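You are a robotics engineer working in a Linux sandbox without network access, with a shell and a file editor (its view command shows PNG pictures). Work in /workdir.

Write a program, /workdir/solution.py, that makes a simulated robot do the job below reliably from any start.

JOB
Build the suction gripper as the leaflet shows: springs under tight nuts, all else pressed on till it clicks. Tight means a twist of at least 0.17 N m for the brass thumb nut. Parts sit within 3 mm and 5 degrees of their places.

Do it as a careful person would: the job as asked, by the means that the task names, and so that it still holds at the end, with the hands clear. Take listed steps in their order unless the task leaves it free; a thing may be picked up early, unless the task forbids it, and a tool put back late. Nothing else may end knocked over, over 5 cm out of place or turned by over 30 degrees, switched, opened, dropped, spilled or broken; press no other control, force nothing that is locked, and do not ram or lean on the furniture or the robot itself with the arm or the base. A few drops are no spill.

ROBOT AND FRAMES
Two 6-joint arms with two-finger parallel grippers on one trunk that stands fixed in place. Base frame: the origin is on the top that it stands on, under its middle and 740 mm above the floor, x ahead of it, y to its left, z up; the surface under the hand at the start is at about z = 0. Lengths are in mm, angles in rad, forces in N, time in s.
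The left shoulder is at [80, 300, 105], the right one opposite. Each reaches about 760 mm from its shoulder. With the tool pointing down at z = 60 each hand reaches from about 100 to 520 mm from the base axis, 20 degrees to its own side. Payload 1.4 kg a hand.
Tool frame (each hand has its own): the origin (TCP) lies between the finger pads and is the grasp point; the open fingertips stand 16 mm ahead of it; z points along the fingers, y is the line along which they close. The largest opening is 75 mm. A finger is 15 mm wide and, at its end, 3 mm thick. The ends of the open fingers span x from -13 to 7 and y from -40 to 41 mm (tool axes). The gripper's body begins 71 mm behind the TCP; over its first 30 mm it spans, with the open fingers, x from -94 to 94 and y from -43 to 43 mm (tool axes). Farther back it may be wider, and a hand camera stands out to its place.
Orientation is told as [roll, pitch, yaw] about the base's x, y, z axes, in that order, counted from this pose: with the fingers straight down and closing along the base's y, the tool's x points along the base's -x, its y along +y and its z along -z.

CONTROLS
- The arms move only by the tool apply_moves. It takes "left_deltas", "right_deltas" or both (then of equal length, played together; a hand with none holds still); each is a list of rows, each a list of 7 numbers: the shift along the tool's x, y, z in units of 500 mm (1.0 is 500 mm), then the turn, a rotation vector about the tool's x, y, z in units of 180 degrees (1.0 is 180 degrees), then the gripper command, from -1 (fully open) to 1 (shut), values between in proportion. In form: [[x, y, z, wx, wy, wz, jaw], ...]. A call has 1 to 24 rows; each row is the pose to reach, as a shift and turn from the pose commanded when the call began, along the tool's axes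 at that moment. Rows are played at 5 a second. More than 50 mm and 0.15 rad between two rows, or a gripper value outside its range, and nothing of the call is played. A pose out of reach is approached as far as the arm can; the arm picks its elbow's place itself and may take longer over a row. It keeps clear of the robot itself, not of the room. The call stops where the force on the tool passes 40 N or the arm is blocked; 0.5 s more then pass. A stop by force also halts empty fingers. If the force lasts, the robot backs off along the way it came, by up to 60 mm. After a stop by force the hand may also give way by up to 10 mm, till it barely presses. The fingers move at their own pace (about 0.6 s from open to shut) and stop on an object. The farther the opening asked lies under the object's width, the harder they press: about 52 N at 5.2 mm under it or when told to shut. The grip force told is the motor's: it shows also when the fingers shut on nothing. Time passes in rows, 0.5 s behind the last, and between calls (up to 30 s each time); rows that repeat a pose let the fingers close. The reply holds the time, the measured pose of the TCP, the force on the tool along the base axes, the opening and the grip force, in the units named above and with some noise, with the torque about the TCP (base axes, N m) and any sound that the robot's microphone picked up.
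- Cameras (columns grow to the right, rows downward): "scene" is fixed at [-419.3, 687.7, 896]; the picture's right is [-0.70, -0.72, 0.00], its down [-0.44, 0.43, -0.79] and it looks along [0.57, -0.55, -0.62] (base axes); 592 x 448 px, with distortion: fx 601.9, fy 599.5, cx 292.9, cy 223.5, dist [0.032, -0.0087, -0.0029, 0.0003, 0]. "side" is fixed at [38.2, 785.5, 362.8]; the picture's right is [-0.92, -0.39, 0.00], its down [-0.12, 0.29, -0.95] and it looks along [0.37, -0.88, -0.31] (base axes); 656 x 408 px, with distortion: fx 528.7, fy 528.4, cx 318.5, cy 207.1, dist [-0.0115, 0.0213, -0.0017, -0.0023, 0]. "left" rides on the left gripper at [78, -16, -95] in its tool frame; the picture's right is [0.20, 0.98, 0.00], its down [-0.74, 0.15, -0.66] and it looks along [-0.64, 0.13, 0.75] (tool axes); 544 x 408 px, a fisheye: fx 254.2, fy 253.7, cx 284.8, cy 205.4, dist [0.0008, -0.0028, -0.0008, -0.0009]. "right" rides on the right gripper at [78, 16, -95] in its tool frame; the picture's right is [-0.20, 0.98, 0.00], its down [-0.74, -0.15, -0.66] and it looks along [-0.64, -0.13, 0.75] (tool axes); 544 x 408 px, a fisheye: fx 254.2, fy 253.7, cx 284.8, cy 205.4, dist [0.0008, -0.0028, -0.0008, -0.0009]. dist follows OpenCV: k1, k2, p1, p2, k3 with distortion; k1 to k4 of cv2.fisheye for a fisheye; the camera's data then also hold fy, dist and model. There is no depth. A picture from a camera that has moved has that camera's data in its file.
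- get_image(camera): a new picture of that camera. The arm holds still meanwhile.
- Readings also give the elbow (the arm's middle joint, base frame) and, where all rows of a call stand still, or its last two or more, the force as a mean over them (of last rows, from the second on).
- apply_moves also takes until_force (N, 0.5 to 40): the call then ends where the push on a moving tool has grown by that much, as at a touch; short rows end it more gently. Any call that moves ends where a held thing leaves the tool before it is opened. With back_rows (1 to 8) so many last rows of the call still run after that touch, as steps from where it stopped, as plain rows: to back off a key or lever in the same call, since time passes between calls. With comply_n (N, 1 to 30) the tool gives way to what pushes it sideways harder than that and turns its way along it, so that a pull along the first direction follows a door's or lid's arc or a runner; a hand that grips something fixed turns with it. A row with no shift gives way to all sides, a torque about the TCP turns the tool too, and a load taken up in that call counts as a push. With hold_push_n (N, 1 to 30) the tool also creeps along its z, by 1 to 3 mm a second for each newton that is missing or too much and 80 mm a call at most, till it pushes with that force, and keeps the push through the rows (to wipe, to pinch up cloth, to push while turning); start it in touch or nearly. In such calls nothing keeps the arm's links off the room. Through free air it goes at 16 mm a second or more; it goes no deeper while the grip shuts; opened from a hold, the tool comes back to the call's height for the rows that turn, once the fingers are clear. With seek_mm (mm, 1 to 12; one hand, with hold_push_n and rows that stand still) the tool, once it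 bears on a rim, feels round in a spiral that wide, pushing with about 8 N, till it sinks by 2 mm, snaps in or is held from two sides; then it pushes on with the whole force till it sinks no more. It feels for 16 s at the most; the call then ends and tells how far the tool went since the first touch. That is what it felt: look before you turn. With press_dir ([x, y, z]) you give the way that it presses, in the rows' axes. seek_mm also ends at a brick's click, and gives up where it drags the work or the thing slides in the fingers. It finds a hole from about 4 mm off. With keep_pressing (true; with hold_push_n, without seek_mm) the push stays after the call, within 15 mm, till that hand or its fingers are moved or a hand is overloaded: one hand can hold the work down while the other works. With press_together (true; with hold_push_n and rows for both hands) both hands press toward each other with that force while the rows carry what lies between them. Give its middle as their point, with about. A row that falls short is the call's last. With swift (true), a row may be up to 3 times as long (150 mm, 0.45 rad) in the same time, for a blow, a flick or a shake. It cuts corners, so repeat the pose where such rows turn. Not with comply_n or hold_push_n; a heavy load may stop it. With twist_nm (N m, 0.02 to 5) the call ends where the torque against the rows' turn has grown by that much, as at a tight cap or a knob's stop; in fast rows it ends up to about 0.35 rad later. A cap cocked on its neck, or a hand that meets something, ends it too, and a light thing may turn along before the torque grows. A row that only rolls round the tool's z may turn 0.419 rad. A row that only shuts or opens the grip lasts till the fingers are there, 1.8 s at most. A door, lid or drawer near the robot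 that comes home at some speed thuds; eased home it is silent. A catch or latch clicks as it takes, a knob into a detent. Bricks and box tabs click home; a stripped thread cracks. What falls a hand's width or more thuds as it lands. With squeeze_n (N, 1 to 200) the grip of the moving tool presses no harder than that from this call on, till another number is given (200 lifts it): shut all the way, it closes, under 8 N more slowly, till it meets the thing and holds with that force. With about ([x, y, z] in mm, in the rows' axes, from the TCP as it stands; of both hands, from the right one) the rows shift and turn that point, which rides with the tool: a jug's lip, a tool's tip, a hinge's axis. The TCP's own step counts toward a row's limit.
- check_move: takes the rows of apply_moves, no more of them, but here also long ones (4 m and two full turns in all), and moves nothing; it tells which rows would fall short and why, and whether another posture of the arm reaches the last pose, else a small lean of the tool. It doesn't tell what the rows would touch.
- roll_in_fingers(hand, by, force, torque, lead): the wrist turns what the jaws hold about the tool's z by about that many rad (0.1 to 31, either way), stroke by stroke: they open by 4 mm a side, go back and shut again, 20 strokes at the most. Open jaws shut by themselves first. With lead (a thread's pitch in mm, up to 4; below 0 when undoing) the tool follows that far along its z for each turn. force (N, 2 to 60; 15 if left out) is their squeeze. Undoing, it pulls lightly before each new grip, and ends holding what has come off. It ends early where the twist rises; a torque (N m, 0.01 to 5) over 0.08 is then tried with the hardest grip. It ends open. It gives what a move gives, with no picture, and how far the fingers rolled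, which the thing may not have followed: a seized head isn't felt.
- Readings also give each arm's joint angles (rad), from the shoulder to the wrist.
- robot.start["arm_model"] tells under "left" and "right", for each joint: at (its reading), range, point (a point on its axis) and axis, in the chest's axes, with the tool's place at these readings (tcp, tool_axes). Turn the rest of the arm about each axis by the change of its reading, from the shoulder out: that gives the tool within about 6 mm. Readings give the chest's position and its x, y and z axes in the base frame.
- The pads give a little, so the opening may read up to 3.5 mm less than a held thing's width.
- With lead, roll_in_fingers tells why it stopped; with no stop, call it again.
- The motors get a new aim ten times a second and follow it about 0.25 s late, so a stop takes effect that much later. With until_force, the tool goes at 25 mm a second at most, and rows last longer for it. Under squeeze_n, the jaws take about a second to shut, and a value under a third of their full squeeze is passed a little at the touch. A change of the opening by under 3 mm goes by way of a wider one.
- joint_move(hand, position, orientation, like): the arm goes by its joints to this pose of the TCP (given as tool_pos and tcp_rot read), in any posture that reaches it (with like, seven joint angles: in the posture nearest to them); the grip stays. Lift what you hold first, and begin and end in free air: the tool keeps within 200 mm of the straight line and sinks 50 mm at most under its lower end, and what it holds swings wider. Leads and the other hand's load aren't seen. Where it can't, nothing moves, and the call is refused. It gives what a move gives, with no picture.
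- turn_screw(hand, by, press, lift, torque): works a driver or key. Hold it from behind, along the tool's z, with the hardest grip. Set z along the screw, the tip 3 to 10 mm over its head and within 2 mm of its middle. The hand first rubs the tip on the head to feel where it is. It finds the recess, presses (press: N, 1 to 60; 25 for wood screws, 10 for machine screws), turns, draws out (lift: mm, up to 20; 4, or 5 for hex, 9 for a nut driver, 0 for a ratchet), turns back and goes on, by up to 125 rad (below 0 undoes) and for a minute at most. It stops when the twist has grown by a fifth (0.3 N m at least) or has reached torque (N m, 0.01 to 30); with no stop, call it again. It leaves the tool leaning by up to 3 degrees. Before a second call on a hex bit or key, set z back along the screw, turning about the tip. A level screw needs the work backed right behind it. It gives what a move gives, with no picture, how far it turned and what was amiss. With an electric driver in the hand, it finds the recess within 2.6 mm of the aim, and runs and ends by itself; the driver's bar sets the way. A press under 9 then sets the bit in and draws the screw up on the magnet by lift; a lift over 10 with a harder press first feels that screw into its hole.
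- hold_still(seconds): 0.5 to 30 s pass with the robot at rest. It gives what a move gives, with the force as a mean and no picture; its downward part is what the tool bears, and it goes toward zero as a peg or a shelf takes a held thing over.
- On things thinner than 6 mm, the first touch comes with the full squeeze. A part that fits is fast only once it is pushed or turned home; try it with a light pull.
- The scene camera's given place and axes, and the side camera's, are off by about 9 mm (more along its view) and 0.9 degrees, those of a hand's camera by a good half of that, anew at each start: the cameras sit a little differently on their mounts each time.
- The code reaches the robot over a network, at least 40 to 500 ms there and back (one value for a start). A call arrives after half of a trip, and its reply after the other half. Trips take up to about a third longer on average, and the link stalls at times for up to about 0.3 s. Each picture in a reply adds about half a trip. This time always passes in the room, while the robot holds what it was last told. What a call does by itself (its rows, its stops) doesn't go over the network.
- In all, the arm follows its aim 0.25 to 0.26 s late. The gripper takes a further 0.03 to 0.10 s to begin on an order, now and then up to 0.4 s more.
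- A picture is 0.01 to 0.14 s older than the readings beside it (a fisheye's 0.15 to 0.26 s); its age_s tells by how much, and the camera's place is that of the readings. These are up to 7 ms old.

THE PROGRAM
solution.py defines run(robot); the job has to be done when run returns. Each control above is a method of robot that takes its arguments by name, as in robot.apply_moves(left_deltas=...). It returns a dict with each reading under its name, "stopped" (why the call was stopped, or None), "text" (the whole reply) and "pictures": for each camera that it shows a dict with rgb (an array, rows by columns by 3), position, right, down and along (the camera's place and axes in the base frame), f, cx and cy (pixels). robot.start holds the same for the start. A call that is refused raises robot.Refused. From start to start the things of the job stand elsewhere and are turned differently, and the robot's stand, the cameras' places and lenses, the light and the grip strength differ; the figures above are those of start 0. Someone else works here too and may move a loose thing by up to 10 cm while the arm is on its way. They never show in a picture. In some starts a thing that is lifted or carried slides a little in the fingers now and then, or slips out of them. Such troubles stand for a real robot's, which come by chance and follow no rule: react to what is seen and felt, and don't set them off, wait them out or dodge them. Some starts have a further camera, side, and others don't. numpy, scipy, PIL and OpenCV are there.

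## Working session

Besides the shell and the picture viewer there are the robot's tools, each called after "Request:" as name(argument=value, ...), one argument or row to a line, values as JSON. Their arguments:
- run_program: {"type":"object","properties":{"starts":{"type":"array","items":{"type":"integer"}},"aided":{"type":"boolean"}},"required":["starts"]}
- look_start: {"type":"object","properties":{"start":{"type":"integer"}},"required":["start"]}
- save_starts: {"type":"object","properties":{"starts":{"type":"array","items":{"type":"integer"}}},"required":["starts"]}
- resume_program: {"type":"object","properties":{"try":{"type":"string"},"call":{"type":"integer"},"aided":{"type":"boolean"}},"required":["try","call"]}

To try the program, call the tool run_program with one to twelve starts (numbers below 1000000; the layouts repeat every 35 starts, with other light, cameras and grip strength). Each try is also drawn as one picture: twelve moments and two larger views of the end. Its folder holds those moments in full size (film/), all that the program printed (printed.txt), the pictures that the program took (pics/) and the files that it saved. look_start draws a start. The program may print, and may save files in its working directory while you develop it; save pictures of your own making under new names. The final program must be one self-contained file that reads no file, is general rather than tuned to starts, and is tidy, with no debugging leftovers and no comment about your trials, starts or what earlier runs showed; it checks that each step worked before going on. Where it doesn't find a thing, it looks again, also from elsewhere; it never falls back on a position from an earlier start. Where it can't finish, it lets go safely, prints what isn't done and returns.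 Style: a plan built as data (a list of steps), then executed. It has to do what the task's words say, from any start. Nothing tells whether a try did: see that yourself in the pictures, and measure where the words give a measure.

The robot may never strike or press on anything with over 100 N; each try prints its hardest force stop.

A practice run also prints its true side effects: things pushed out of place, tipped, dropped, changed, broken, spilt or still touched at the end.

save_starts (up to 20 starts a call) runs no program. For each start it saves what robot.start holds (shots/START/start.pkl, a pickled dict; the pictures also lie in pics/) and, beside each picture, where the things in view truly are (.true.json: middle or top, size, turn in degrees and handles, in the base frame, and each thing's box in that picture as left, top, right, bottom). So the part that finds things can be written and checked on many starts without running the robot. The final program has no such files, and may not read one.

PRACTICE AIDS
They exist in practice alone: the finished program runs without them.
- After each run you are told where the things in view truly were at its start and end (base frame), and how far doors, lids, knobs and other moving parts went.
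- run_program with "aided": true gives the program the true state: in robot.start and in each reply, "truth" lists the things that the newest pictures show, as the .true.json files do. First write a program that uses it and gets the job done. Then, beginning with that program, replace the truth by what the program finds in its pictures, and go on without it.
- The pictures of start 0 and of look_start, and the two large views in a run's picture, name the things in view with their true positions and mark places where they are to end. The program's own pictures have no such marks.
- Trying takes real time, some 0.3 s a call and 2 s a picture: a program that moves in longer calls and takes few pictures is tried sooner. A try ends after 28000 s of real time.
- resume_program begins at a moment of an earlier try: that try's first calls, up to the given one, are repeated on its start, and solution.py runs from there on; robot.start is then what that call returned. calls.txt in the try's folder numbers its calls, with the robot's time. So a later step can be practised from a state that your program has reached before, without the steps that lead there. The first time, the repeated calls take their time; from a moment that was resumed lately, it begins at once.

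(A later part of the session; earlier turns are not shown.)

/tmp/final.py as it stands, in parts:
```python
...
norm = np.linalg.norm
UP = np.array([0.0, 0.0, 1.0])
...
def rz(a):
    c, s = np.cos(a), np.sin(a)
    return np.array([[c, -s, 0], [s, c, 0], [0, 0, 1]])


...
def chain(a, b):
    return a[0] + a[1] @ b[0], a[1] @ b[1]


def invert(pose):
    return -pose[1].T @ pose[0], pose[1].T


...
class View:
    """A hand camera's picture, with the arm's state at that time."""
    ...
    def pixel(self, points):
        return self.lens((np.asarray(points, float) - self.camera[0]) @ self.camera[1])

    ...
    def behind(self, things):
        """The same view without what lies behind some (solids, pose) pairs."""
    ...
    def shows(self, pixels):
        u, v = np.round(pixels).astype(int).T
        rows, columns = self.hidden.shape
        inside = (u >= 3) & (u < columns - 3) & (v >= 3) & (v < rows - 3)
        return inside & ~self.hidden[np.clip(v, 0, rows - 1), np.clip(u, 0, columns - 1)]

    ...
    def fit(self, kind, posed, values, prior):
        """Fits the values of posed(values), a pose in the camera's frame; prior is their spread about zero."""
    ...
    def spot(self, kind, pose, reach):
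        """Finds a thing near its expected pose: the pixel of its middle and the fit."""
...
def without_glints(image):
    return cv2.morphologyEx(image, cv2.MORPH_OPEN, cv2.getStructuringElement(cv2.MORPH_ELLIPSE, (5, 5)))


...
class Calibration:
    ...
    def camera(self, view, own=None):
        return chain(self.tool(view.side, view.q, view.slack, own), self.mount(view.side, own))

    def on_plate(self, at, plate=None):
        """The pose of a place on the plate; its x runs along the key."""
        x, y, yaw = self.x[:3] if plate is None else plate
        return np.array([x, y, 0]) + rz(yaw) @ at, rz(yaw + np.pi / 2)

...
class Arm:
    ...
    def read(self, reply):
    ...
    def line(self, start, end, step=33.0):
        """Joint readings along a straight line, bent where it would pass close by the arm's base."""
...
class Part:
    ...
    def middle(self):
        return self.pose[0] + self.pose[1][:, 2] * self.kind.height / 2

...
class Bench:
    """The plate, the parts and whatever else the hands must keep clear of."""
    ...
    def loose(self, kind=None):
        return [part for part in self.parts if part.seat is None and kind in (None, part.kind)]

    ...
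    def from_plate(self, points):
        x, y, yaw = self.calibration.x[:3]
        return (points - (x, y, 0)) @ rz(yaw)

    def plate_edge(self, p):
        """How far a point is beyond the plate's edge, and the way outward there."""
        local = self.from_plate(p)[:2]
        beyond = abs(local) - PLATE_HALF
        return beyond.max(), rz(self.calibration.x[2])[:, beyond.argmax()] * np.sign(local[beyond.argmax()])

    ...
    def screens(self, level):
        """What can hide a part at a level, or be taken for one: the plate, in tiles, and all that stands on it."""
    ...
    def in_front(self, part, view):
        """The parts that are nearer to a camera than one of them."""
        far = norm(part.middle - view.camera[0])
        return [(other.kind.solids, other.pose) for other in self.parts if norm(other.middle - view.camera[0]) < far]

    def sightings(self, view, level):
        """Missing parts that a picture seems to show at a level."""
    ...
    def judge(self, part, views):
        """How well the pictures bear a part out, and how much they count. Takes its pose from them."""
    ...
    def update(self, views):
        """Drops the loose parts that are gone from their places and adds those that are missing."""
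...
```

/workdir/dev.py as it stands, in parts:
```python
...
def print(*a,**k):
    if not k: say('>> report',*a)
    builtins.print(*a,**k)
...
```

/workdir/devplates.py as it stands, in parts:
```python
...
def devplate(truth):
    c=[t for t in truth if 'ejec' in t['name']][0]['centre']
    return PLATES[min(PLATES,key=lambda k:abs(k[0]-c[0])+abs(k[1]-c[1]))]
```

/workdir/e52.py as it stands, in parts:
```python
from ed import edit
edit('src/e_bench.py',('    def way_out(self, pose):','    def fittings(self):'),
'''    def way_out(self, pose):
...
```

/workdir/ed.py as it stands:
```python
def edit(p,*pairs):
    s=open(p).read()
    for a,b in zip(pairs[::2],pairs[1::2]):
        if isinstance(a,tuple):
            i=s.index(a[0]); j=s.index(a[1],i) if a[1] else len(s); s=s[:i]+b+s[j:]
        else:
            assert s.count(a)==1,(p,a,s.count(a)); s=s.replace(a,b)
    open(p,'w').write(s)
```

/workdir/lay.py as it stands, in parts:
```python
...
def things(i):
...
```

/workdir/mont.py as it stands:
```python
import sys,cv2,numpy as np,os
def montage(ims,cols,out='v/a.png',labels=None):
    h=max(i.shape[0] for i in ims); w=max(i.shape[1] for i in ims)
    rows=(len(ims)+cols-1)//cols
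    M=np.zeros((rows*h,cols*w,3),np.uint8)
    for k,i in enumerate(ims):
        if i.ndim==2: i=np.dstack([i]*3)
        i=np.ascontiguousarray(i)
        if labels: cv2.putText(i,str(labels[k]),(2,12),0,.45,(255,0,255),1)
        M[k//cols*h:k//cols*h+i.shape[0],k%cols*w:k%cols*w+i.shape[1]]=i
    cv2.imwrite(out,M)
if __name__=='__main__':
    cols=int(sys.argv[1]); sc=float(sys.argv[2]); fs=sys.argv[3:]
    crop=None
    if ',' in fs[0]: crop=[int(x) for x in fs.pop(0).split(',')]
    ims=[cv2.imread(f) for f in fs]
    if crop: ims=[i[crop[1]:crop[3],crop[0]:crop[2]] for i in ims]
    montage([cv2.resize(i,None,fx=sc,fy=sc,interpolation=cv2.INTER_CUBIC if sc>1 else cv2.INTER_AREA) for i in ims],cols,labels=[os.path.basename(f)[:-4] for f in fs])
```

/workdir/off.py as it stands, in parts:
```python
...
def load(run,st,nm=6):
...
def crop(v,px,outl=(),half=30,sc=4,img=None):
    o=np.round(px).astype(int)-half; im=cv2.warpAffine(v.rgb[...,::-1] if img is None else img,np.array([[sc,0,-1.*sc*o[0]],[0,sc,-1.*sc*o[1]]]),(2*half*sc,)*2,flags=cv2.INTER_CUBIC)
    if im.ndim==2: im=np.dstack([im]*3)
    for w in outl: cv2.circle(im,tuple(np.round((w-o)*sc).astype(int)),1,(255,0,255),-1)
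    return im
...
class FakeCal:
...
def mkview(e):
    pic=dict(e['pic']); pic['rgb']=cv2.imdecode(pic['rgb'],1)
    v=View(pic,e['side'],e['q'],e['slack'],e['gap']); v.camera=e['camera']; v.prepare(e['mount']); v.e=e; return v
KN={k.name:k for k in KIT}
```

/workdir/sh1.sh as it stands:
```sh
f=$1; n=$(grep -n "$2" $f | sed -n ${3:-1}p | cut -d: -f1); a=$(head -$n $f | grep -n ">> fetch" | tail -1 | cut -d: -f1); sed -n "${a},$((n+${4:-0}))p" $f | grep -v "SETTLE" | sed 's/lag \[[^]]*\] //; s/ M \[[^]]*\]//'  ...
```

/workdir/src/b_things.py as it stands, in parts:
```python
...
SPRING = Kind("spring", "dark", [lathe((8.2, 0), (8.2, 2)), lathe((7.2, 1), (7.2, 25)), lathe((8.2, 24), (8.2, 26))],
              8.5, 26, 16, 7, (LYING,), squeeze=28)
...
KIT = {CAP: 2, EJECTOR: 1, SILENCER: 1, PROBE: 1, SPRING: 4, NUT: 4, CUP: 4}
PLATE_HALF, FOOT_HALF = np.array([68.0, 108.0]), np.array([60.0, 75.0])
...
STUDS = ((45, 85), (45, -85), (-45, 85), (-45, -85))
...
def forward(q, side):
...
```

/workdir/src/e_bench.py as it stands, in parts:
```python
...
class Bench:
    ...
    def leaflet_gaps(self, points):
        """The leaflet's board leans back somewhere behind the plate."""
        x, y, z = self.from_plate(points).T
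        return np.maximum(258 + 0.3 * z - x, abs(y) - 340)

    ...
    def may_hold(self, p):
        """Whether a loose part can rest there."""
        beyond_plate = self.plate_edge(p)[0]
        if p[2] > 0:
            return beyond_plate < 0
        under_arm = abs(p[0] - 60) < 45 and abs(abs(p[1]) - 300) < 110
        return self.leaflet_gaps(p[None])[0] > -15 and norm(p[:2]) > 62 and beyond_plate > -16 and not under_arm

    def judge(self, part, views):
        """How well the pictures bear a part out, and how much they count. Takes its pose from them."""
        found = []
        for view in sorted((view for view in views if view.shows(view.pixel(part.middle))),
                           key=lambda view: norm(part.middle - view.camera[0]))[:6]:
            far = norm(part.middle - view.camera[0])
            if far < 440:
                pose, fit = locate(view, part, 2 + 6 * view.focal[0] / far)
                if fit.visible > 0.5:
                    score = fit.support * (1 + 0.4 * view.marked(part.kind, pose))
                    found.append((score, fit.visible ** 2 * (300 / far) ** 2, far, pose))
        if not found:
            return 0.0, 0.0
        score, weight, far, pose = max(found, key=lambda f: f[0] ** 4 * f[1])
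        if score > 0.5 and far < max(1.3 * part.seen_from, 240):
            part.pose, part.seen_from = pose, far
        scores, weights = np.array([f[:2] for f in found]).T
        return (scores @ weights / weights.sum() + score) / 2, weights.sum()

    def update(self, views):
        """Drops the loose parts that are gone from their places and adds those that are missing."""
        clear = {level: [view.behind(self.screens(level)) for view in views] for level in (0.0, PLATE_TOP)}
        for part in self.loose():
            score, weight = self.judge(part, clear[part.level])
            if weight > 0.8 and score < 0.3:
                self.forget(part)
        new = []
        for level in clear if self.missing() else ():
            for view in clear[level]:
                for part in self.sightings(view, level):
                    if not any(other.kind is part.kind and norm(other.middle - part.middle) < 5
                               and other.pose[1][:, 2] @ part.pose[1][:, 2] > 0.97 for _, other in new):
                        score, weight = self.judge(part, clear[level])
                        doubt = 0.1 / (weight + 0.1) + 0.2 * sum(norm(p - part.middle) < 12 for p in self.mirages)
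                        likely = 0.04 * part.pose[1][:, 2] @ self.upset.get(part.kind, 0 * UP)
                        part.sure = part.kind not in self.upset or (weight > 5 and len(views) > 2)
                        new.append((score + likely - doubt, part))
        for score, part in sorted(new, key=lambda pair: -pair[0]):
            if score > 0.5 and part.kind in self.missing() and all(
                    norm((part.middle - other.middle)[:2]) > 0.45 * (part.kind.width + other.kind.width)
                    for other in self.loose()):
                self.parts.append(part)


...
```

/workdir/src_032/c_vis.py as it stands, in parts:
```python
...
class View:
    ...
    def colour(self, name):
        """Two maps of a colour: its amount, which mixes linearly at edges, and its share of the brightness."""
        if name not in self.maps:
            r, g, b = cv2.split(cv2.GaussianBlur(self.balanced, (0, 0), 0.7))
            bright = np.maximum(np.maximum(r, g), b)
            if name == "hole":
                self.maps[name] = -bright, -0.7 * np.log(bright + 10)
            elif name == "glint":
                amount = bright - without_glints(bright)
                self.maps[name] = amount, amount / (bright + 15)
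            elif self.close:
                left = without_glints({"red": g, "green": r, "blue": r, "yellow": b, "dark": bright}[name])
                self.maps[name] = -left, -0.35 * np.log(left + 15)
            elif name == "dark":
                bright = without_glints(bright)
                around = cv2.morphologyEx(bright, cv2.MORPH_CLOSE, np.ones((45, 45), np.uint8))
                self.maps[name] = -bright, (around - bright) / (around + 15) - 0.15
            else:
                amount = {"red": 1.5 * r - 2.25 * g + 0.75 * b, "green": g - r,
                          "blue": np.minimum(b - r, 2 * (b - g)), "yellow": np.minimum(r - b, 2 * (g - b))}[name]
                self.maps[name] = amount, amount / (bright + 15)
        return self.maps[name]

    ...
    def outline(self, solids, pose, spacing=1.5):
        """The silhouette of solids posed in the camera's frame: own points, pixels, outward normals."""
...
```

View /workdir/v/a.png

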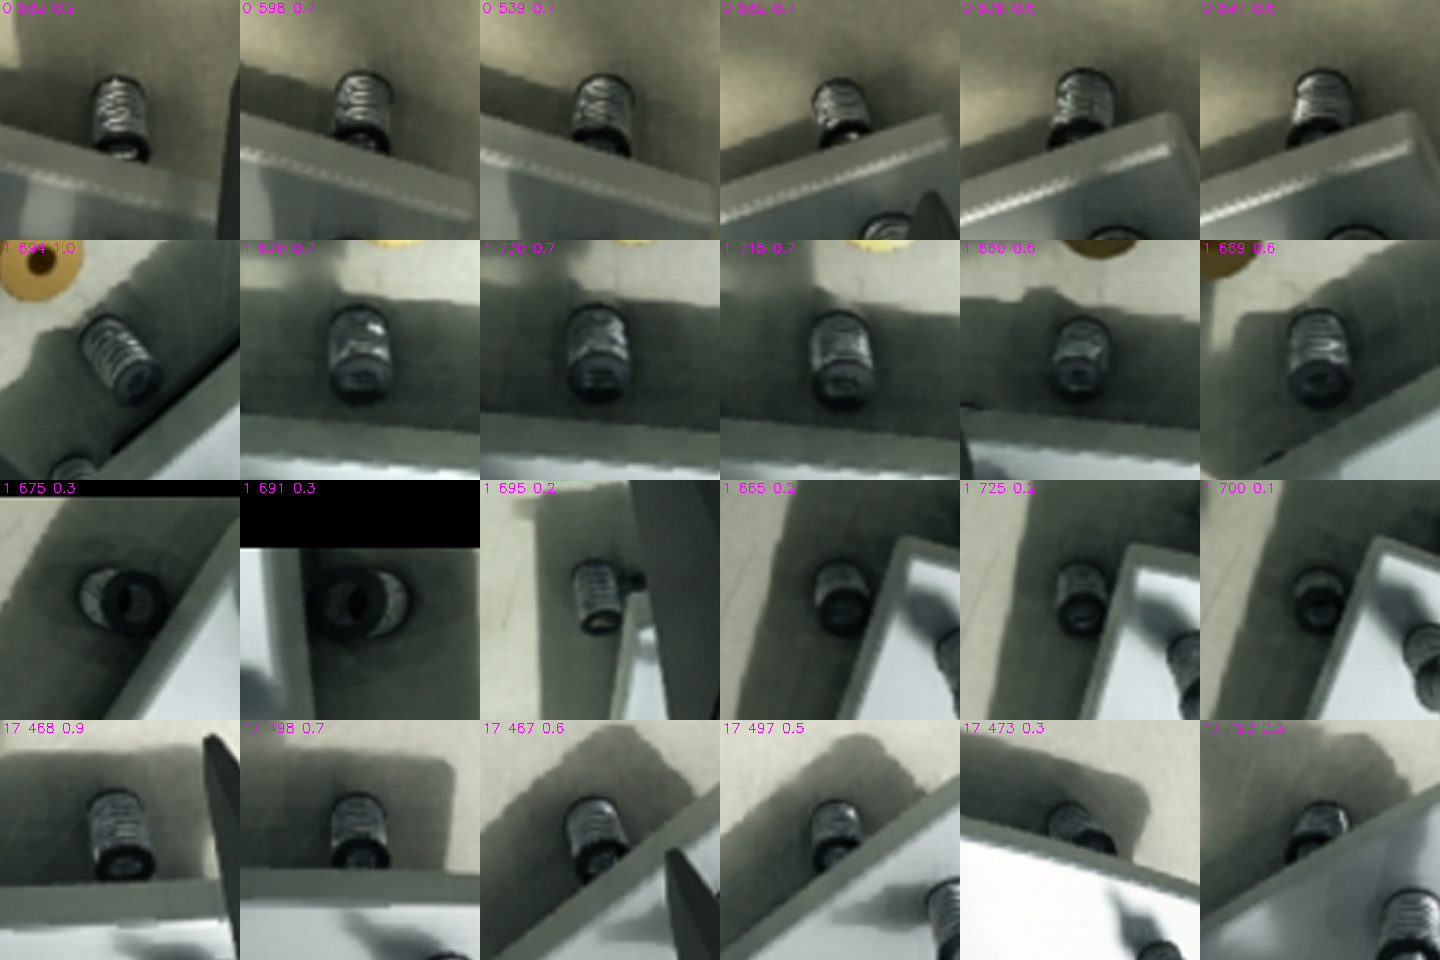

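```bash
cd /workdir && cat > mkds.py <<'E'
from off import *
import glob
# views that show a loose spring near the plate, plus some ordinary ones
D=[]; rng=np.random.default_rng(0)
for r in sorted(glob.glob('runs/03[234]_start*')):
    if not os.path.exists(r+'/views.pkl'): continue
    st=int(r.split('start')[1]); E=pickle.load(open(r+'/views.pkl','rb')); pl=np.array(devplates.devplate(lay.things(st%35))); by={}
    for n,e in enumerate(E):
        if 'camera' not in e or e['held'] or not e['truth'] or e['tag'] not in('pictures','<genexpr>'): continue
        v=View(dict(e['pic'],rgb=None),e['side'],e['q'],e['slack'],e['gap']); v.camera=e['camera']; b=Bench(FakeCal(e['plate']))
        for t in e['truth']:
            if t['name']!='spring' or t['centre'][2]>20: continue
            p=np.array(t['centre']); p[:2]+=e['plate'][:2]-pl; px=v.pixel(p); d=v.camera[0]-p; be,out=b.plate_edge(p)
            if 30<px[0]<510 and 15<px[1]<300 and norm(d)<400 and be+d@out/d[2]*37>2: by.setdefault((tuple(np.round(np.array(t['centre'])/10)),be<25),[]).append(dict(e=e,p=p,t=t,be=be,run=r[5:],n=n,pl=pl))
    for (k,near),l in by.items():
        if near: D+=[l[i] for i in rng.permutation(len(l))[:10]]
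        elif rng.random()<.7: D+=[l[i] for i in rng.permutation(len(l))[:1]]
pickle.dump(D,open('/tmp/ds.pkl','wb')); print(len(D),sum(d['be']<25 for d in D))
E
timeout 500 python3 mkds.py
cat > t57.py <<'E'
from off import *
import off
D=pickle.load(open('/tmp/ds.pkl','rb'))
exec(open(sys.argv[1]).read()) if len(sys.argv)>1 else 0
R={}; fp=[]; nb=0; t0=time.time()
for d in D:
    if 20<d['t']['tilt']<160: continue
    e=d['e']; b=Bench(FakeCal(e['plate'])); b.parts=[Part(KN[n],p,s) for n,p,s in e['parts'] if s]
    sh=np.r_[e['plate'][:2]-d['pl'],0]
    b.parts+=[Part(KN[t['name']],(np.array([*t['centre'][:2],0])+sh,rz(np.radians(t['yaw'])))) for t in e['truth'] if t['name']!='spring' and t['centre'][2]<30]
    b.missing=lambda:[SPRING]
    v=mkview(e).behind(b.screens(0.0)); part=Part(SPRING,(d['p']*(1,1,0),np.eye(3)))
    sc,w=b.judge(part,[v])
    if w==0: continue
    S=list(b.sightings(v,0.0)); T=[np.array(t['centre'])+sh for t in e['truth'] if t['name']=='spring']
    hit=any(norm(s.middle-d['p'])<8 for s in S); fp+=[b.judge(s,[v])[0] for s in S if min(norm(s.middle-t) for t in T)>15]
    R.setdefault((d['run'],tuple(np.round(d['p'][:2]/10).astype(int).tolist()),) if d['be']<25 else ('far',),[]).append((hit,sc,norm(part.middle-d['p']),d['be']))
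if len(sys.argv)<3:
  for k,l in R.items():
    l=np.array(l)
    if len(l)>2: print(k,len(l),'beyond %.0f hit %.2f score %.2f err %.1f'%(l[:,3].mean(),l[:,0].mean(),l[:,1].mean(),np.median(l[:,2])))
for name,l in (('near',np.vstack([l for k,l in R.items() if k!=('far',)])),('far',np.array(R[('far',)]))):
    print(sys.argv[1:2],name,len(l),'hit %.2f score %.2f >.6: %.2f <.3: %.2f err %.1f'%(l[:,0].mean(),l[:,1].mean(),(l[:,1]>.6).mean(),(l[:,1]<.3).mean(),np.median(l[:,2])))
print('false',len(fp),np.sort(fp)[::-1][:8],'%.0fs'%(time.time()-t0))
E
timeout 300 python3 t57.py
```

```text
267 173
('far',) 80 beyond 139 hit 0.95 score 0.86 err 1.5
('032_start150', (40, -2)) 5 beyond 20 hit 0.60 score 0.75 err 1.0
('032_start152', (28, 8)) 4 beyond 24 hit 1.00 score 0.97 err 0.5
('032_start155', (23, 3)) 5 beyond 17 hit 1.00 score 0.97 err 1.5
('032_start157', (43, -3)) 3 beyond 25 hit 0.67 score 0.72 err 0.5
('032_start36', (28, 7)) 3 beyond 10 hit 1.00 score 0.93 err 1.1
('033_start162', (29, -12)) 10 beyond 15 hit 0.10 score 0.30 err 0.0
('033_start36', (28, 7)) 3 beyond 10 hit 1.00 score 0.90 err 0.7
('034_start0', (38, 5)) 6 beyond -6 hit 0.00 score 0.36 err 0.0
('034_start1', (28, 7)) 9 beyond 10 hit 0.78 score 0.93 err 0.7
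('034_start1', (41, -13)) 9 beyond 7 hit 0.00 score 0.42 err 0.0
('034_start1', (37, -17)) 9 beyond 8 hit 0.00 score 0.29 err 0.0
('034_start10', (40, -2)) 6 beyond 20 hit 0.67 score 0.87 err 1.0
('034_start10', (41, -21)) 9 beyond 6 hit 0.00 score 0.43 err 0.0
('034_start10', (28, -26)) 4 beyond 1 hit 0.50 score 0.63 err 0.8
('034_start11', (27, 7)) 9 beyond 5 hit 0.78 score 0.88 err 1.7
('034_start11', (37, 26)) 6 beyond -4 hit 0.00 score 0.30 err 0.0
('034_start13', (25, -16)) 10 beyond 3 hit 0.20 score 0.57 err 0.6
('034_start17', (43, -3)) 7 beyond 25 hit 0.57 score 0.65 err 1.4
('034_start17', (31, -20)) 8 beyond -3 hit 0.12 score 0.23 err 0.0
('034_start18', (26, 6)) 5 beyond 7 hit 0.60 score 0.71 err 0.9
('034_start5', (23, 10)) 9 beyond -5 hit 0.33 score 0.45 err 0.8
('034_start7', (31, 1)) 9 beyond 5 hit 0.44 score 0.65 err 0.4
[] near 153 hit 0.39 score 0.59 >.6: 0.48 <.3: 0.24 err 0.6
[] far 80 hit 0.95 score 0.86 >.6: 0.99 <.3: 0.00 err 1.5
false 19 [0.85 0.64 0.57 0.53 0.47 0.44 0.44 0.39] 20s
```

```bash
cd /workdir && cat > var.py <<'E'
OPT=eval(os.environ['OPT'])
_col=View.colour
def lines(n,L):
    out=[]
    for a in np.arange(n)*np.pi/n:
        k=np.zeros((L,L),np.uint8); d=np.round(np.array([np.cos(a),np.sin(a)])*(L//2)).astype(int); cv2.line(k,tuple((L//2-d).tolist()),tuple((L//2+d).tolist()),1); out.append(k)
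    return out
def col(s,name):
    if name!='dark' or s.close or name in s.maps: return _col(s,name)
    r,g,b=cv2.split(cv2.GaussianBlur(s.balanced,(0,0),0.7)); br={'max':np.maximum(np.maximum(r,g),b),'r':r,'g':g,'w':r+g-b,'ww':1.5*(r+g)-2*b}[OPT.get('ch','max')]
    o=without_glints(br); cl=-without_glints(-br)
    if OPT.get('L'): around=np.min([cv2.morphologyEx(o,cv2.MORPH_CLOSE,k) for k in lines(OPT.get('n',6),OPT['L'])],0)
    else: around=cv2.morphologyEx(o,cv2.MORPH_CLOSE,np.ones((45,45),np.uint8))
    tex=(cl-o)/(cl+15)
    if OPT.get('log'):
        am=-np.log(np.maximum(o,0)+OPT.get('c',8))+OPT.get('k',0)*tex; sh=OPT['log']*(am+np.log(np.maximum(around,0)+OPT.get('c',8)))-OPT.get('off',.15)
        s.maps[name]=(am if OPT.get('la') else -o*np.exp(-OPT.get('k',0)*tex)),sh
    else:
        o=o-OPT.get('k',0)*(cl-o); s.maps[name]=-o,(around-o)/(around+15)-OPT.get('off',.15)
    return s.maps[name]
View.colour=col
E
r(){ echo "$1"; OPT="$1" timeout 200 python3 t57.py var.py q | sed "s/\['var.py'\]//"; }
(r "dict(k=1)"; r "dict(L=71)"; r "dict(L=71,k=1)"; r "dict(L=71,k=1,ch='w')" ) > /tmp/a.txt & (r "dict(log=.7,k=1)"; r "dict(L=71,k=.5,ch='w')"; r "dict(L=71,k=1,log=.7,ch='w')"; r "dict(L=71,ch='ww')") > /tmp/b.txt; wait; cat /tmp/a.txt /tmp/b.txt
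```

```text
dict(k=1)
 near 153 hit 0.49 score 0.68 >.6: 0.65 <.3: 0.10 err 1.0
 far 80 hit 0.95 score 0.89 >.6: 0.99 <.3: 0.00 err 1.5
false 22 [0.85 0.73 0.69 0.64 0.62 0.53 0.5  0.5 ] 20s
dict(L=71)
 near 153 hit 0.40 score 0.60 >.6: 0.57 <.3: 0.18 err 0.6
 far 80 hit 0.89 score 0.84 >.6: 0.97 <.3: 0.03 err 1.5
false 6 [0.85 0.64 0.47 0.39 0.33 0.28] 17s
dict(L=71,k=1)
 near 153 hit 0.54 score 0.70 >.6: 0.69 <.3: 0.07 err 1.0
 far 80 hit 0.94 score 0.89 >.6: 0.97 <.3: 0.01 err 1.5
false 9 [0.85 0.76 0.69 0.58 0.55 0.41 0.27 0.26] 18s
dict(L=71,k=1,ch='w')
 near 153 hit 0.59 score 0.73 >.6: 0.73 <.3: 0.05 err 1.0
 far 80 hit 0.95 score 0.94 >.6: 0.99 <.3: 0.01 err 1.4
false 11 [0.76 0.72 0.62 0.62 0.55 0.34 0.34 0.34] 18s
dict(log=.7,k=1)
 near 153 hit 0.47 score 0.69 >.6: 0.63 <.3: 0.05 err 1.0
 far 80 hit 0.95 score 0.89 >.6: 0.97 <.3: 0.01 err 1.5
false 29 [0.86 0.81 0.77 0.76 0.68 0.68 0.66 0.59] 19s
dict(L=71,k=.5,ch='w')
 near 154 hit 0.56 score 0.69 >.6: 0.67 <.3: 0.10 err 0.9
 far 80 hit 0.95 score 0.93 >.6: 0.99 <.3: 0.01 err 1.4
false 8 [0.76 0.62 0.57 0.4  0.39 0.34 0.32 0.27] 17s
dict(L=71,k=1,log=.7,ch='w')
 near 153 hit 0.56 score 0.71 >.6: 0.69 <.3: 0.07 err 0.9
 far 80 hit 0.95 score 0.95 >.6: 0.99 <.3: 0.01 err 1.5
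false 12 [0.73 0.65 0.64 0.43 0.39 0.34 0.31 0.31] 17s
dict(L=71,ch='ww')
 near 154 hit 0.56 score 0.65 >.6: 0.64 <.3: 0.13 err 0.7
 far 80 hit 0.94 score 0.95 >.6: 0.99 <.3: 0.01 err 1.4
false 9 [0.85 0.73 0.66 0.65 0.51 0.4  0.36 0.  ] 18s<string>:17: RuntimeWarning: overflow encountered in exp
<string>:17: RuntimeWarning: overflow encountered in multiply
```

```bash
cd /workdir && r(){ echo "$1"; OPT="$1" timeout 200 python3 t57.py var.py q | sed "s/\['var.py'\]//"; }
(r "dict(L=71,k=1,ch='ww')"; r "dict(L=71,k=2,ch='w')"; r "dict(L=71,k=1,ch='w',off=.07)"; r "dict(L=51,n=4,k=1,ch='w')";  r "dict(k=1,ch='w')" ) > /tmp/a.txt & (r "dict(L=71,k=1.5,ch='ww')"; r "dict(L=51,n=4,k=1.5,ch='w',off=.1)"; r "dict(L=71,k=1.5,ch='w',off=.25)"; r "dict(k=1.5,ch='ww',off=.3)"; r "dict(L=71,k=3,ch='w',off=.25)") > /tmp/b.txt; wait; cat /tmp/a.txt /tmp/b.txt
```

```text
dict(L=71,k=1,ch='ww')
 near 153 hit 0.67 score 0.74 >.6: 0.74 <.3: 0.05 err 0.9
 far 80 hit 0.95 score 0.96 >.6: 0.99 <.3: 0.01 err 1.5
false 6 [0.8  0.76 0.62 0.62 0.37 0.3 ] 16s
dict(L=71,k=2,ch='w')
 near 153 hit 0.69 score 0.76 >.6: 0.77 <.3: 0.01 err 1.1
 far 80 hit 0.95 score 0.94 >.6: 1.00 <.3: 0.00 err 1.5
false 12 [0.78 0.68 0.64 0.6  0.59 0.52 0.39 0.36] 17s
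dict(L=71,k=1,ch='w',off=.07)
 near 153 hit 0.65 score 0.73 >.6: 0.73 <.3: 0.05 err 1.0
 far 80 hit 0.95 score 0.94 >.6: 0.99 <.3: 0.01 err 1.4
false 15 [0.81 0.79 0.72 0.69 0.66 0.62 0.61 0.42] 17s
dict(L=51,n=4,k=1,ch='w')
 near 153 hit 0.63 score 0.74 >.6: 0.75 <.3: 0.03 err 1.0
 far 80 hit 0.95 score 0.94 >.6: 0.99 <.3: 0.01 err 1.5
false 7 [0.82 0.76 0.46 0.4  0.3  0.3  0.28] 15s
dict(k=1,ch='w')
 near 153 hit 0.59 score 0.72 >.6: 0.73 <.3: 0.07 err 0.9
 far 80 hit 0.96 score 0.95 >.6: 1.00 <.3: 0.00 err 1.5
false 20 [0.6  0.55 0.49 0.45 0.44 0.44 0.44 0.44] 20s
dict(L=71,k=1.5,ch='ww')
 near 153 hit 0.72 score 0.75 >.6: 0.76 <.3: 0.05 err 0.9
 far 80 hit 0.95 score 0.95 >.6: 0.99 <.3: 0.01 err 1.4
false 5 [0.76 0.76 0.59 0.41 0.41] 17s
dict(L=51,n=4,k=1.5,ch='w',off=.1)
 near 153 hit 0.71 score 0.76 >.6: 0.75 <.3: 0.01 err 1.0
 far 80 hit 0.95 score 0.93 >.6: 0.99 <.3: 0.01 err 1.5
false 11 [0.82 0.66 0.6  0.56 0.51 0.49 0.44 0.4 ] 16s
dict(L=71,k=1.5,ch='w',off=.25)
 near 153 hit 0.59 score 0.75 >.6: 0.76 <.3: 0.03 err 1.0
 far 80 hit 0.95 score 0.94 >.6: 1.00 <.3: 0.00 err 1.5
false 5 [0.72 0.48 0.37 0.36 0.36] 16s
dict(k=1.5,ch='ww',off=.3)
 near 153 hit 0.65 score 0.75 >.6: 0.77 <.3: 0.04 err 0.9
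 far 80 hit 0.97 score 0.95 >.6: 1.00 <.3: 0.00 err 1.5
false 4 [0.76 0.64 0.54 0.52] 16s
dict(L=71,k=3,ch='w',off=.25)
 near 153 hit 0.69 score 0.75 >.6: 0.79 <.3: 0.01 err 1.1
 far 80 hit 0.95 score 0.92 >.6: 0.99 <.3: 0.00 err 1.6
false 4 [0.72 0.5  0.38 0.31] 17s
```

```bash
cd /workdir && cat > mkds2.py <<'E'
from off import *
import glob
D=[]; rng=np.random.default_rng(0)
for r in sorted(glob.glob('runs/03[234]_start*')):
    E=pickle.load(open(r+'/views.pkl','rb')); neg=[]
    for n,e in enumerate(E):
        if 'camera' not in e or e['held']: continue
        tool=chain(e['camera'],invert(e['mount'])); cal=FakeCal(e['plate']); seats=[s for _,_,s in e['parts']]
        at=min(STUDS,key=lambda at:norm(cal.on_plate((*at,0))[0][:2]-tool[0][:2])); d=norm(cal.on_plate((*at,0))[0][:2]-tool[0][:2])
        if e['tag']=='all_round' and (*at,50) in seats and d<15: D.append(dict(e=e,at=at,pos=True))
        elif (*at,50) not in seats and d<50: neg.append(dict(e=e,at=at,pos=False))
    D+=[neg[i] for i in rng.permutation(len(neg))[:5]]
pickle.dump(D,open('/tmp/ds2.pkl','wb')); print(len(D),sum(d['pos'] for d in D))
E
timeout 500 python3 mkds2.py
cat > t58.py <<'E'
from off import *
D=pickle.load(open('/tmp/ds2.pkl','rb'))
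exec(open(sys.argv[1]).read()) if len(sys.argv)>1 else 0
R={True:[],False:[],'perch':[]}
for d in D:
    e=d['e']; b=Bench(FakeCal(e['plate'])); b.parts=[Part(KN[n],p,s) for n,p,s in e['parts'] if s and s!=(*d['at'],50)]; v=mkview(e)
    for key,z in ((d['pos'],50),('perch',94)):
        part=Part(SPRING,b.calibration.on_plate((*d['at'],z))); fit=v.behind(b.in_front(part,v)).spot(SPRING,part.pose,8)[1]
        if fit.visible>.4: R[key].append(fit.support)
for k,l in R.items(): print(' ',k,len(l),np.percentile(l,(0,5,25,50,75,95,100)),'>.45: %.2f'%(np.array(l)>.45).mean())
E
r(){ echo "$1"; OPT="$1" timeout 200 python3 t58.py var.py; }
(r "dict()"; r "dict(k=1.5,ch='ww',off=.3)" ) > /tmp/a.txt & (r "dict(L=51,n=4,k=1.5,ch='w',off=.1)"; r "dict(k=2,ch='w',off=.3)") > /tmp/b.txt; wait; cat /tmp/a.txt /tmp/b.txt
```

```text
284 131
dict()
  True 131 [0.45 0.58 0.67 0.72 0.76 0.84 1.  ] >.45: 0.99
  False 153 [0.01 0.1  0.16 0.23 0.29 0.37 0.5 ] >.45: 0.01
  perch 282 [0.   0.04 0.1  0.14 0.18 0.3  0.51] >.45: 0.01
dict(k=1.5,ch='ww',off=.3)
  True 131 [0.45 0.54 0.63 0.69 0.74 0.82 0.98] >.45: 0.99
  False 153 [0.04 0.13 0.21 0.27 0.33 0.42 0.47] >.45: 0.01
  perch 282 [0.01 0.05 0.09 0.12 0.17 0.29 0.42] >.45: 0.00
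dict(L=51,n=4,k=1.5,ch='w',off=.1)
  True 131 [0.49 0.53 0.63 0.68 0.74 0.83 1.  ] >.45: 1.00
  False 153 [0.05 0.12 0.23 0.3  0.35 0.44 0.53] >.45: 0.05
  perch 282 [0.01 0.03 0.08 0.13 0.17 0.27 0.4 ] >.45: 0.00
dict(k=2,ch='w',off=.3)
  True 131 [0.49 0.53 0.61 0.67 0.73 0.83 1.  ] >.45: 1.00
  False 153 [0.05 0.14 0.24 0.3  0.36 0.42 0.53] >.45: 0.02
  perch 282 [0.02 0.05 0.1  0.14 0.19 0.3  0.43] >.45: 0.00
```

```bash
cd /workdir && cat > t59.py <<'E'
from off import *
import glob
exec(open('var.py').read())
err=[]; 
for r in sorted(glob.glob('runs/03[234]_start*')):
    st=int(r.split('start')[1]); E=pickle.load(open(r+'/views.pkl','rb')); pl=np.array(devplates.devplate(lay.things(st%35)))
    S=[e for e in E[:24] if 'camera' in e]; b=Bench(FakeCal(S[-1]['plate'])); b.update([mkview(e) for e in S])
    T=[np.array(t['centre'])+np.r_[S[-1]['plate'][:2]-pl,0] for t in lay.things(st%35) if t['name']=='spring']
    d=[min([norm(p.middle-t) for p in b.loose(SPRING)]+[999]) for t in T]; err+=d
    if max(d)>8 or len(b.parts)<17: print(r,len(b.parts),np.round(d),[p.middle.round() for p in b.loose(SPRING) if min(norm(p.middle-t) for t in T)>8],flush=True)
print(np.percentile(err,(50,90,97)))
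D=pickle.load(open('/tmp/ds.pkl','rb')); o=[]
for d in D:
    if not 20<d['t']['tilt']<160: continue
    e=d['e']; b=Bench(FakeCal(e['plate'])); b.missing=lambda:[SPRING]; b.upset[SPRING]=UP; v=mkview(e).behind(b.screens(0.0))
    if v.shows(v.pixel(d['p'])): o.append(max([b.judge(s,[v])[0] for s in b.sightings(v,0.0) if norm(s.middle-d['p'])<8 and not s.upright]+[0]))
print('lying',np.array(o))
E
r(){ echo "$1"; OPT="$1" timeout 560 python3 t59.py; }
(r "dict()" ) > /tmp/a.txt & (r "dict(k=1.5,ch='ww',off=.3)") > /tmp/b.txt; wait; cat /tmp/a.txt /tmp/b.txt
```

```text
dict()
[1.43 3.41 4.84]
lying [0.   0.78]
dict(k=1.5,ch='ww',off=.3)
[1.47 3.38 4.31]
lying [0.   0.87]<string>:14: RuntimeWarning: divide by zero encountered in divide
```

```bash
cd /workdir && sh sh1.sh runs/034_start0/out.txt "report.*passed its limit" 1 0 | tail -9; echo; sh sh1.sh runs/034_start0/out.txt "report.*in the way" 1 0 | tail -12;  echo; sh sh1.sh runs/034_start17/out.txt "report.*in the way" 1 0 | tail -12; grep "^found spring" runs/034_start0/out.txt | tail -5 | cut -c1-120;  grep "^found spring" runs/034_start17/out.txt | tail -7 | cut -c1-120
```

```text
>> fetch spring at (45, 85) on the plate 801s cpu 94
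carry right spring [600.76 -47.69   8.2 ] cost 21.6 lean 0.70 34 [ 269.59 -437.84    8.2 ] False
>> pick 801s cpu 94
   follow21 l 1077.5 p [250.1 461.  175.8] F [ 0.3  0.2 -0.6] gap 75.1 0.0  
   before regain r 1009.5 p [ 249.4 -463.2  175. ] F [-1.8  0.8 -1.6] gap 74.8 0.0  
   regain r 1078.3 p [ 251.8 -466.   176.7] F [ 0.6 -0.2  1.5] gap 74.8 0.1  
   before regain r 1085.8 p [604.2 -42.5  99.1] F [2.5 1.  1.8] gap 34.0 0.1 stopped in row 5 (right hand): the force on the tool passed its
   regain r 1086.7 p [602.2 -43.2  94.2] F [-1.7 -1.5 -0.2] gap 34.1 0.1  ['stops so far: 1, the hardest at 40 N']
>> report Trying again, as the right arm was stopped: stopped in row 5 (right hand): the force on the tool passed its limit at 40 N (the rea

>> fetch spring at (45, 85) on the plate 811s cpu 94
carry right spring [600.76 -47.69   8.2 ] cost 22.9 lean 0.70 48 [ 337.84 -272.05    8.2 ] False
>> pick 812s cpu 94
   follow19 r 1094.5 p [597.8 -35.8  70. ] F [-3.1 -1.4  0. ] gap 48.4 0.0  ['stops so far: 1, the hardest at 40 N']
look 145 approach 0 [ 0. -0. -0.]
   follow4 r 1096.3 p [602.1 -34.9  61.6] F [0.  1.2 3.8] gap 48.4 0.1  ['stops so far: 1, the hardest at 40 N']
>> report Trying again, as something is in the way of the right arm.

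>> fetch spring at (-45, 85) on the plate 1339s cpu 165
carry right spring [ 572.79 -105.58    8.2 ] cost 7.2 lean -0.55 34 [ 353.7  -318.89    2.59] False
>> pick 1340s cpu 165
   follow45 r 1940.9 p [ 576.1 -124.    87.6] F [-1.1 -0.8  3.4] gap 33.6 0.0  
look 271 approach 3 [-0.44 -0.82 -0.59]
   follow4 r 1943.7 p [ 566.1 -125.7   55.4] F [-0.7 -0.5  1. ] gap 33.6 0.0  
>> report Trying again, as something is in the way of the right arm.
found spring [337.  87.  13.] axis [0. 0. 1.] True true-est [ 0.   -0.68 -0.  ] tilt 0 yaw 8.0
found spring [607. -36.   8.] axis [0.44 0.9  0.  ] True true-est [-227.55   87.51    4.8 ] tilt 0 yaw 13.0
found spring [337.  87.  13.] axis [0. 0. 1.] True true-est [ 0.15 -0.91 -0.  ] tilt 0 yaw 8.0
found spring [276.  12.   8.] axis [-0.01  1.    0.  ] True true-est [102.37  40.51   4.8 ] tilt 0 yaw 13.0
found spring [280. -23.   8.] axis [-0.02 -1.    0.  ] True true-est [98.13 75.49  4.8 ] tilt 0 yaw 13.0
found spring [281. -98.   8.] axis [ 0.01 -1.    0.  ] True true-est [ 11.85 -87.08  54.8 ] tilt 0 yaw 18.0
found spring [ 571. -119.    8.] axis [-0.11 -0.99  0.  ] True true-est [-189.59  -66.69   54.8 ] tilt 0 yaw 2.0
found spring [ 571. -119.    8.] axis [-0.11 -0.99  0.  ] True true-est [-189.55  -66.67   54.8 ] tilt 0 yaw 2.0
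found spring [ 586. -132.    8.] axis [0.07 1.   0.  ] True true-est [-204.08  -53.4    54.8 ] tilt 0 yaw 2.0
found spring [ 601. -130.    8.] axis [-0.02 -1.    0.  ] True true-est [-219.03  -55.07   54.8 ] tilt 0 yaw 2.0
found spring [ 618. -139.   13.] axis [0. 0. 1.] True true-est [-236.15  -46.51   50.  ] tilt 0 yaw 2.0
found spring [ 618. -139.   13.] axis [0. 0. 1.] True true-est [-236.15  -46.51   50.  ] tilt 0 yaw 2.0
```

```bash
cd /workdir && cat > e54.py <<'E'
from ed import edit
edit('src/c_vis.py',('''            elif name == "dark":
''','''            else:
                amount = {"red"'''),'''            elif name == "dark":
                # In a shadow, steel still differs from the table by its cold tint and its fine streaks.
                warm = 1.5 * (r + g) - 2 * b
                low, high = without_glints(warm), -without_glints(-warm)
                around = np.maximum(cv2.morphologyEx(low, cv2.MORPH_CLOSE, np.ones((45, 45), np.uint8)), 0)
                amount = 1.5 * (high - low) - low
                self.maps[name] = amount, (around + amount) / (around + 15) - 0.3
''')
E
cp src/c_vis.py /tmp/c_old.py; python3 e54.py
cat > t60.py <<'E'
from off import *
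if os.environ.get('OPT'): exec(open('var.py').read())
ims=[];lab=[]
for run,a,z in (('034_start0',90,144),('034_start17',215,271),('034_start1',670,735),('033_start162',110,165)):
    st=int(run.split('start')[1]); E=pickle.load(open(f'runs/{run}/views.pkl','rb')); pl=np.array(devplates.devplate(lay.things(st%35))); o=[]
    for n in range(a,z,6):
        S=[e for e in E[n:n+6] if 'camera' in e]; e=S[-1]; b=Bench(FakeCal(e['plate'])); b.parts=[Part(KN[k],p,s) for k,p,s in e['parts'] if s or k!='spring']; b.upset[SPRING]=UP
        V=[mkview(e) for e in S]; KIT[SPRING]=9; b.update(V)
        T=[(np.array(t['centre'])+np.r_[e['plate'][:2]-pl,0],t['tilt']) for e in S for t in e['truth'] if t['name']=='spring']
        for p in b.loose(SPRING):
            d,tilt=min((norm(p.middle-t),tl) for t,tl in T); sc,w=b.judge(p,[v.behind(b.screens(p.level)) for v in V])
            o.append('%s%s%s %.2f/%.0f'%('FALSE' if d>15 else 'ok' if p.upright==(not 20<tilt<160) else 'ATT',b.from_plate(p.middle)[:2].round(),'' if p.upright else 'L',sc,w))
            if d>15:
                v=min((v for v in V if v.shows(v.pixel(p.middle))),key=lambda v:norm(v.camera[0]-p.middle)); ims.append(crop(v,v.pixel(p.middle),v.outline(SPRING.solids,chain(invert(v.camera),p.pose),4)[1],50,2)); lab.append(run[9:]+' %.2f'%sc)
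    print(run,' '.join(o),flush=True)
if ims: montage(ims,7,labels=lab); os.rename('v/a.png','v/%s.png'%sys.argv[1])
E
(OPT="dict()" timeout 560 python3 t60.py old > /tmp/a.txt &  timeout 560 python3 t60.py new > /tmp/b.txt; wait); cat /tmp/a.txt; echo; cat /tmp/b.txt
```

```text
034_start0 ok[188. 295.] 1.08/7 ok[130. 239.] 0.82/8 ok[ -1. 136.] 0.97/2 ok[184. 296.] 0.74/11 ok[ -1. 138.] 0.83/2 FALSE[273.  22.]L 0.74/1 ok[ -1. 137.] 0.95/4 FALSE[273.  36.]L 0.63/3 FALSE[262.  14.]L 0.60/4 ok[ -2. 136.] 0.91/7 ok[ -3. 137.] 0.95/1 ok[ -3. 136.] 0.72/1 ok[ -3. 136.] 0.94/2 FALSE[279.  53.]L 0.67/2 ok[ -2. 137.] 0.83/6 FALSE[268.  15.]L 0.62/4
034_start17 FALSE[-110.  746.]L 0.74/2 FALSE[286.  61.]L 0.53/4 ok[ -21. -106.] 0.57/1
034_start1 FALSE[-57.  62.]L 0.65/3 FALSE[ 71. -40.]L 0.67/0 FALSE[-56.  57.]L 0.67/2 FALSE[-56. -61.]L 0.74/2 ATT[  33. -112.]L 0.54/4 FALSE[-56. -14.]L 0.53/3 FALSE[-56. -57.]L 0.76/0 ok[  36. -117.] 0.67/5 ATT[ 81. -77.]L 0.56/2
033_start162 ok[ 156. -113.]L 0.78/6 ok[  -0. -123.] 0.60/5 ok[ 156. -111.]L 1.01/4 ok[ 157. -112.]L 0.91/3 ok[ 156. -111.]L 0.81/2 ok[ 156. -112.]L 1.08/2 ATT[   8. -124.]L 0.53/5 ok[ 156. -111.]L 0.97/5 ok[ 157. -112.]L 1.00/5 ok[  -1. -123.] 0.51/9 ok[ 156. -112.]L 0.76/15 ok[   1. -124.] 0.63/5 ok[ 157. -111.]L 0.70/15 ok[  66. -227.]L 0.93/13

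034_start0 ok[188. 295.] 1.06/7 ok[129. 241.] 0.98/9 FALSE[198. 298.]L 0.64/5 ok[ -1. 136.] 1.02/2 ok[184. 296.] 0.85/8 ok[ -2. 138.] 0.92/2 ok[ -2. 137.] 0.94/4 FALSE[279.  37.]L 0.60/3 ok[ 41. 102.] 0.53/3 FALSE[268.  -9.]L 0.55/2 ok[ -2. 136.] 0.99/7 ok[ 37. 104.] 0.82/1 ok[ -3. 137.] 1.07/1 ok[ -3. 136.] 0.97/1 ok[ -3. 136.] 1.03/2 FALSE[271.  49.]L 0.65/2 ok[ -2. 137.] 0.98/6 ok[ 41. 103.] 0.55/2 FALSE[265.  11.]L 0.57/4
034_start17 FALSE[273. 215.]L 0.50/1 FALSE[-58.  64.]L 0.72/0 FALSE[254.  51.]L 0.52/1 FALSE[273. 230.]L 0.54/2 ok[ -22. -108.] 0.57/3 ok[ -21. -106.] 0.85/1 FALSE[242. -27.]L 0.52/5
034_start1 ok[  38. -118.] 0.68/2 ok[ 76. -77.] 0.65/4 FALSE[-57.  62.]L 0.70/3 FALSE[-57. -59.]L 0.78/1 FALSE[-58.   3.]L 0.52/2 ok[  36. -116.] 0.67/6 ok[  36. -117.] 0.65/4 ATT[ 71. -70.]L 0.57/1 FALSE[-55. -60.]L 0.82/2 ok[  35. -116.] 0.74/4 FALSE[-55.  57.]L 0.83/1 FALSE[-56. -19.]L 0.68/1 ok[  36. -117.] 0.70/6 ok[ 78. -79.] 0.53/2 ok[  35. -116.] 0.71/5 ok[  36. -117.] 0.67/6 ok[  37. -119.] 0.69/2
033_start162 ok[ 155. -113.]L 0.90/6 ok[  -1. -123.] 0.81/5 ok[ 156. -111.]L 1.03/4 ok[  -2. -123.] 0.55/8 ok[ 157. -112.]L 0.87/2 ok[ 157. -111.]L 0.88/2 ok[ 156. -111.]L 1.06/2 ATT[   8. -124.]L 0.64/5 ok[ 156. -112.]L 0.93/5 ok[  -2. -123.] 0.56/9 ok[ 157. -112.]L 0.97/5 ok[  -2. -123.] 0.61/10 ok[   1. -124.] 0.72/5 ok[ 156. -112.]L 0.76/15 ok[ 157. -110.]L 0.62/16 ok[   1. -124.] 0.55/6 ok[  66. -227.]L 0.85/13
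```

```bash
cd /workdir && cat > e55.py <<'E'
from ed import edit
edit('src/e_bench.py',('''        beyond_plate = self.plate_edge(p)[0]''','''    def judge('''),
'''        if p[2] > 0:
            return self.plate_edge(p)[0] < 0
        in_foot = (abs(self.from_plate(p)[:2]) < FOOT_HALF + (2, 10)).all()
        under_arm = abs(p[0] - 60) < 45 and abs(abs(p[1]) - 300) < 110
        return self.leaflet_gaps(p) > -15 and norm(p[:2]) > 62 and not in_foot and not under_arm

    def doubt(self, part, weight):
        """What speaks against a new sighting: few pictures, an empty grasp there, or the leaflet's drawings."""
        drawn = part.kind in self.upset and self.leaflet_gaps(part.middle) < 35
        return 0.1 / (weight + 0.1) + 0.2 * sum(norm(p - part.middle) < 12 for p in self.mirages) + 0.15 * drawn

''','''                        doubt = 0.1 / (weight + 0.1) + 0.2 * sum(norm(p - part.middle) < 12 for p in self.mirages)
''','','new.append((score + likely - doubt, part))','new.append((score + likely - self.doubt(part, weight), part))')
E
python3 e55.py; timeout 560 python3 t60.py new | tr ' ' '\n' | grep -c FALSE;  sh sh1.sh runs/034_start19/out.txt "report.*come off" 1 0 | tail -32; cat > t61.py <<'E'
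from off import *
E=pickle.load(open('runs/034_start10/views.pkl','rb')); last=None
for n,e in enumerate(E):
    c=[(t['centre'],t['tilt']) for t in e['truth'] if t['name']=='suction cup' and abs(t['centre'][1]+400)<40]
    if c and c!=last: print(n,e['tag'],e['side'],c,forward(e['q'],e['side'])[0]); last=c
E
python3 t61.py
```

```text
2
look 98 approach 0 [-0. -0. -0.]
   follow3 r 717.1 p [ 426.8 -221.    74.9] F [1.8 0.2 0.8] gap 39.1 0.1  
look 99 approach 0 [-0. -0. -0.]
   follow9 r 720.1 p [ 428.8 -221.    42.9] F [ 0.7 -0.9  1.5] gap 39.1 0.1  
   follow3 r 721.5 p [ 427.5 -221.3   39.3] F [-0.3 -0.1  0.1] gap 39.1 0.0  
   set_op5 r 724.1 p [ 427.5 -221.2   39.1] F [ 0.7 -0.2  4.8] gap 16.8 33.6  
look 100 pick 0 [-0. -0. -0.]
   follow6 r 726.5 p [ 425.1 -221.3   64.9] F [ 0.3 -0.1 -1.5] gap 16.8 33.3  
>> put_on box probe at (0, -38) on the plate 534s cpu 47
   before regain r 730.6 p [333.7   9.6 148.9] F [1.6 1.8 1.1] gap 0.0 1.9 stopped in row 17 (right hand): the held thing left the tool; the
   regain r 731.6 p [333.7   9.6 147.9] F [ 0.7 -0.2  0.6] gap 0.0 2.0  
   releas1 r 732.6 p [333.7   9.6 147.9] F [-0.5  0.2 -0.9] gap 0.0 1.8  
   set_op2 r 734.0 p [333.5   9.8 147.7] F [-0.2 -0.2 -0.3] gap 15.1 0.1  
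   follow2 r 735.1 p [333.5   9.8 147.7] F [-0.4  0.  -0.3] gap 15.1 0.0  
>> press_home 539s cpu 47
   follow17 r 740.6 p [ 251.5 -462.1  174.3] F [-1.1  1.  -1.7] gap 15.1 0.1  
   before regain l 471.8 p [249.8 459.8 176.2] F [-2.1 -0.9 -1.2] gap 32.3 0.1  
   regain l 741.6 p [251.1 461.6 177.6] F [ 0.5 -0.8  0.8] gap 32.3 0.1  
   follow22 l 748.7 p [338.3  16.9 163.9] F [-2.1  2.  -1.6] gap 32.3 0.0  
look 101 all_round 4 [0.2  1.16 0.7 ]
   follow14 l 753.0 p [368.8  40.2 133.9] F [ 2.2 -2.   0.9] gap 74.8 0.0  
look 102 pictures 4 [-0.07 -0.6  -0.43]
   follow17 l 757.9 p [337.8  51.8 111.6] F [ 1.6 -2.7 -0.4] gap 74.8 0.1  
look 103 pictures 5 [-0.02 -0.61  0.17]
   follow17 l 762.6 p [310.   40.6 136.3] F [-1.1  1.6 -0.8] gap 74.8 0.1  
look 104 pictures 5 [ 0.47 -1.05 -0.22]
   follow13 l 766.6 p [298.2  12.6 157.4] F [-0.3 -0.5 -1.5] gap 74.8 0.0  
look 105 pictures 5 [-0.44  0.63  0.2 ]
   follow14 l 770.9 p [309.9 -15.2 115. ] F [0.9 0.3 1.4] gap 74.8 0.1  
look 106 pictures 4 [-0.03 -0.46  0.25]
seen box probe False true-est [ 155.97 -156.93  -65.  ] tilt 96 yaw -41.0
>> report Trying again, as the box probe has come off.
0 pictures 1 [([244.0, -406.0, 19.0], 0)] [438.  357.7 184.8]
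165 pictures -1 [([219.0, -391.0, 18.0], 90)] [372.1  18.8 108.8]
```

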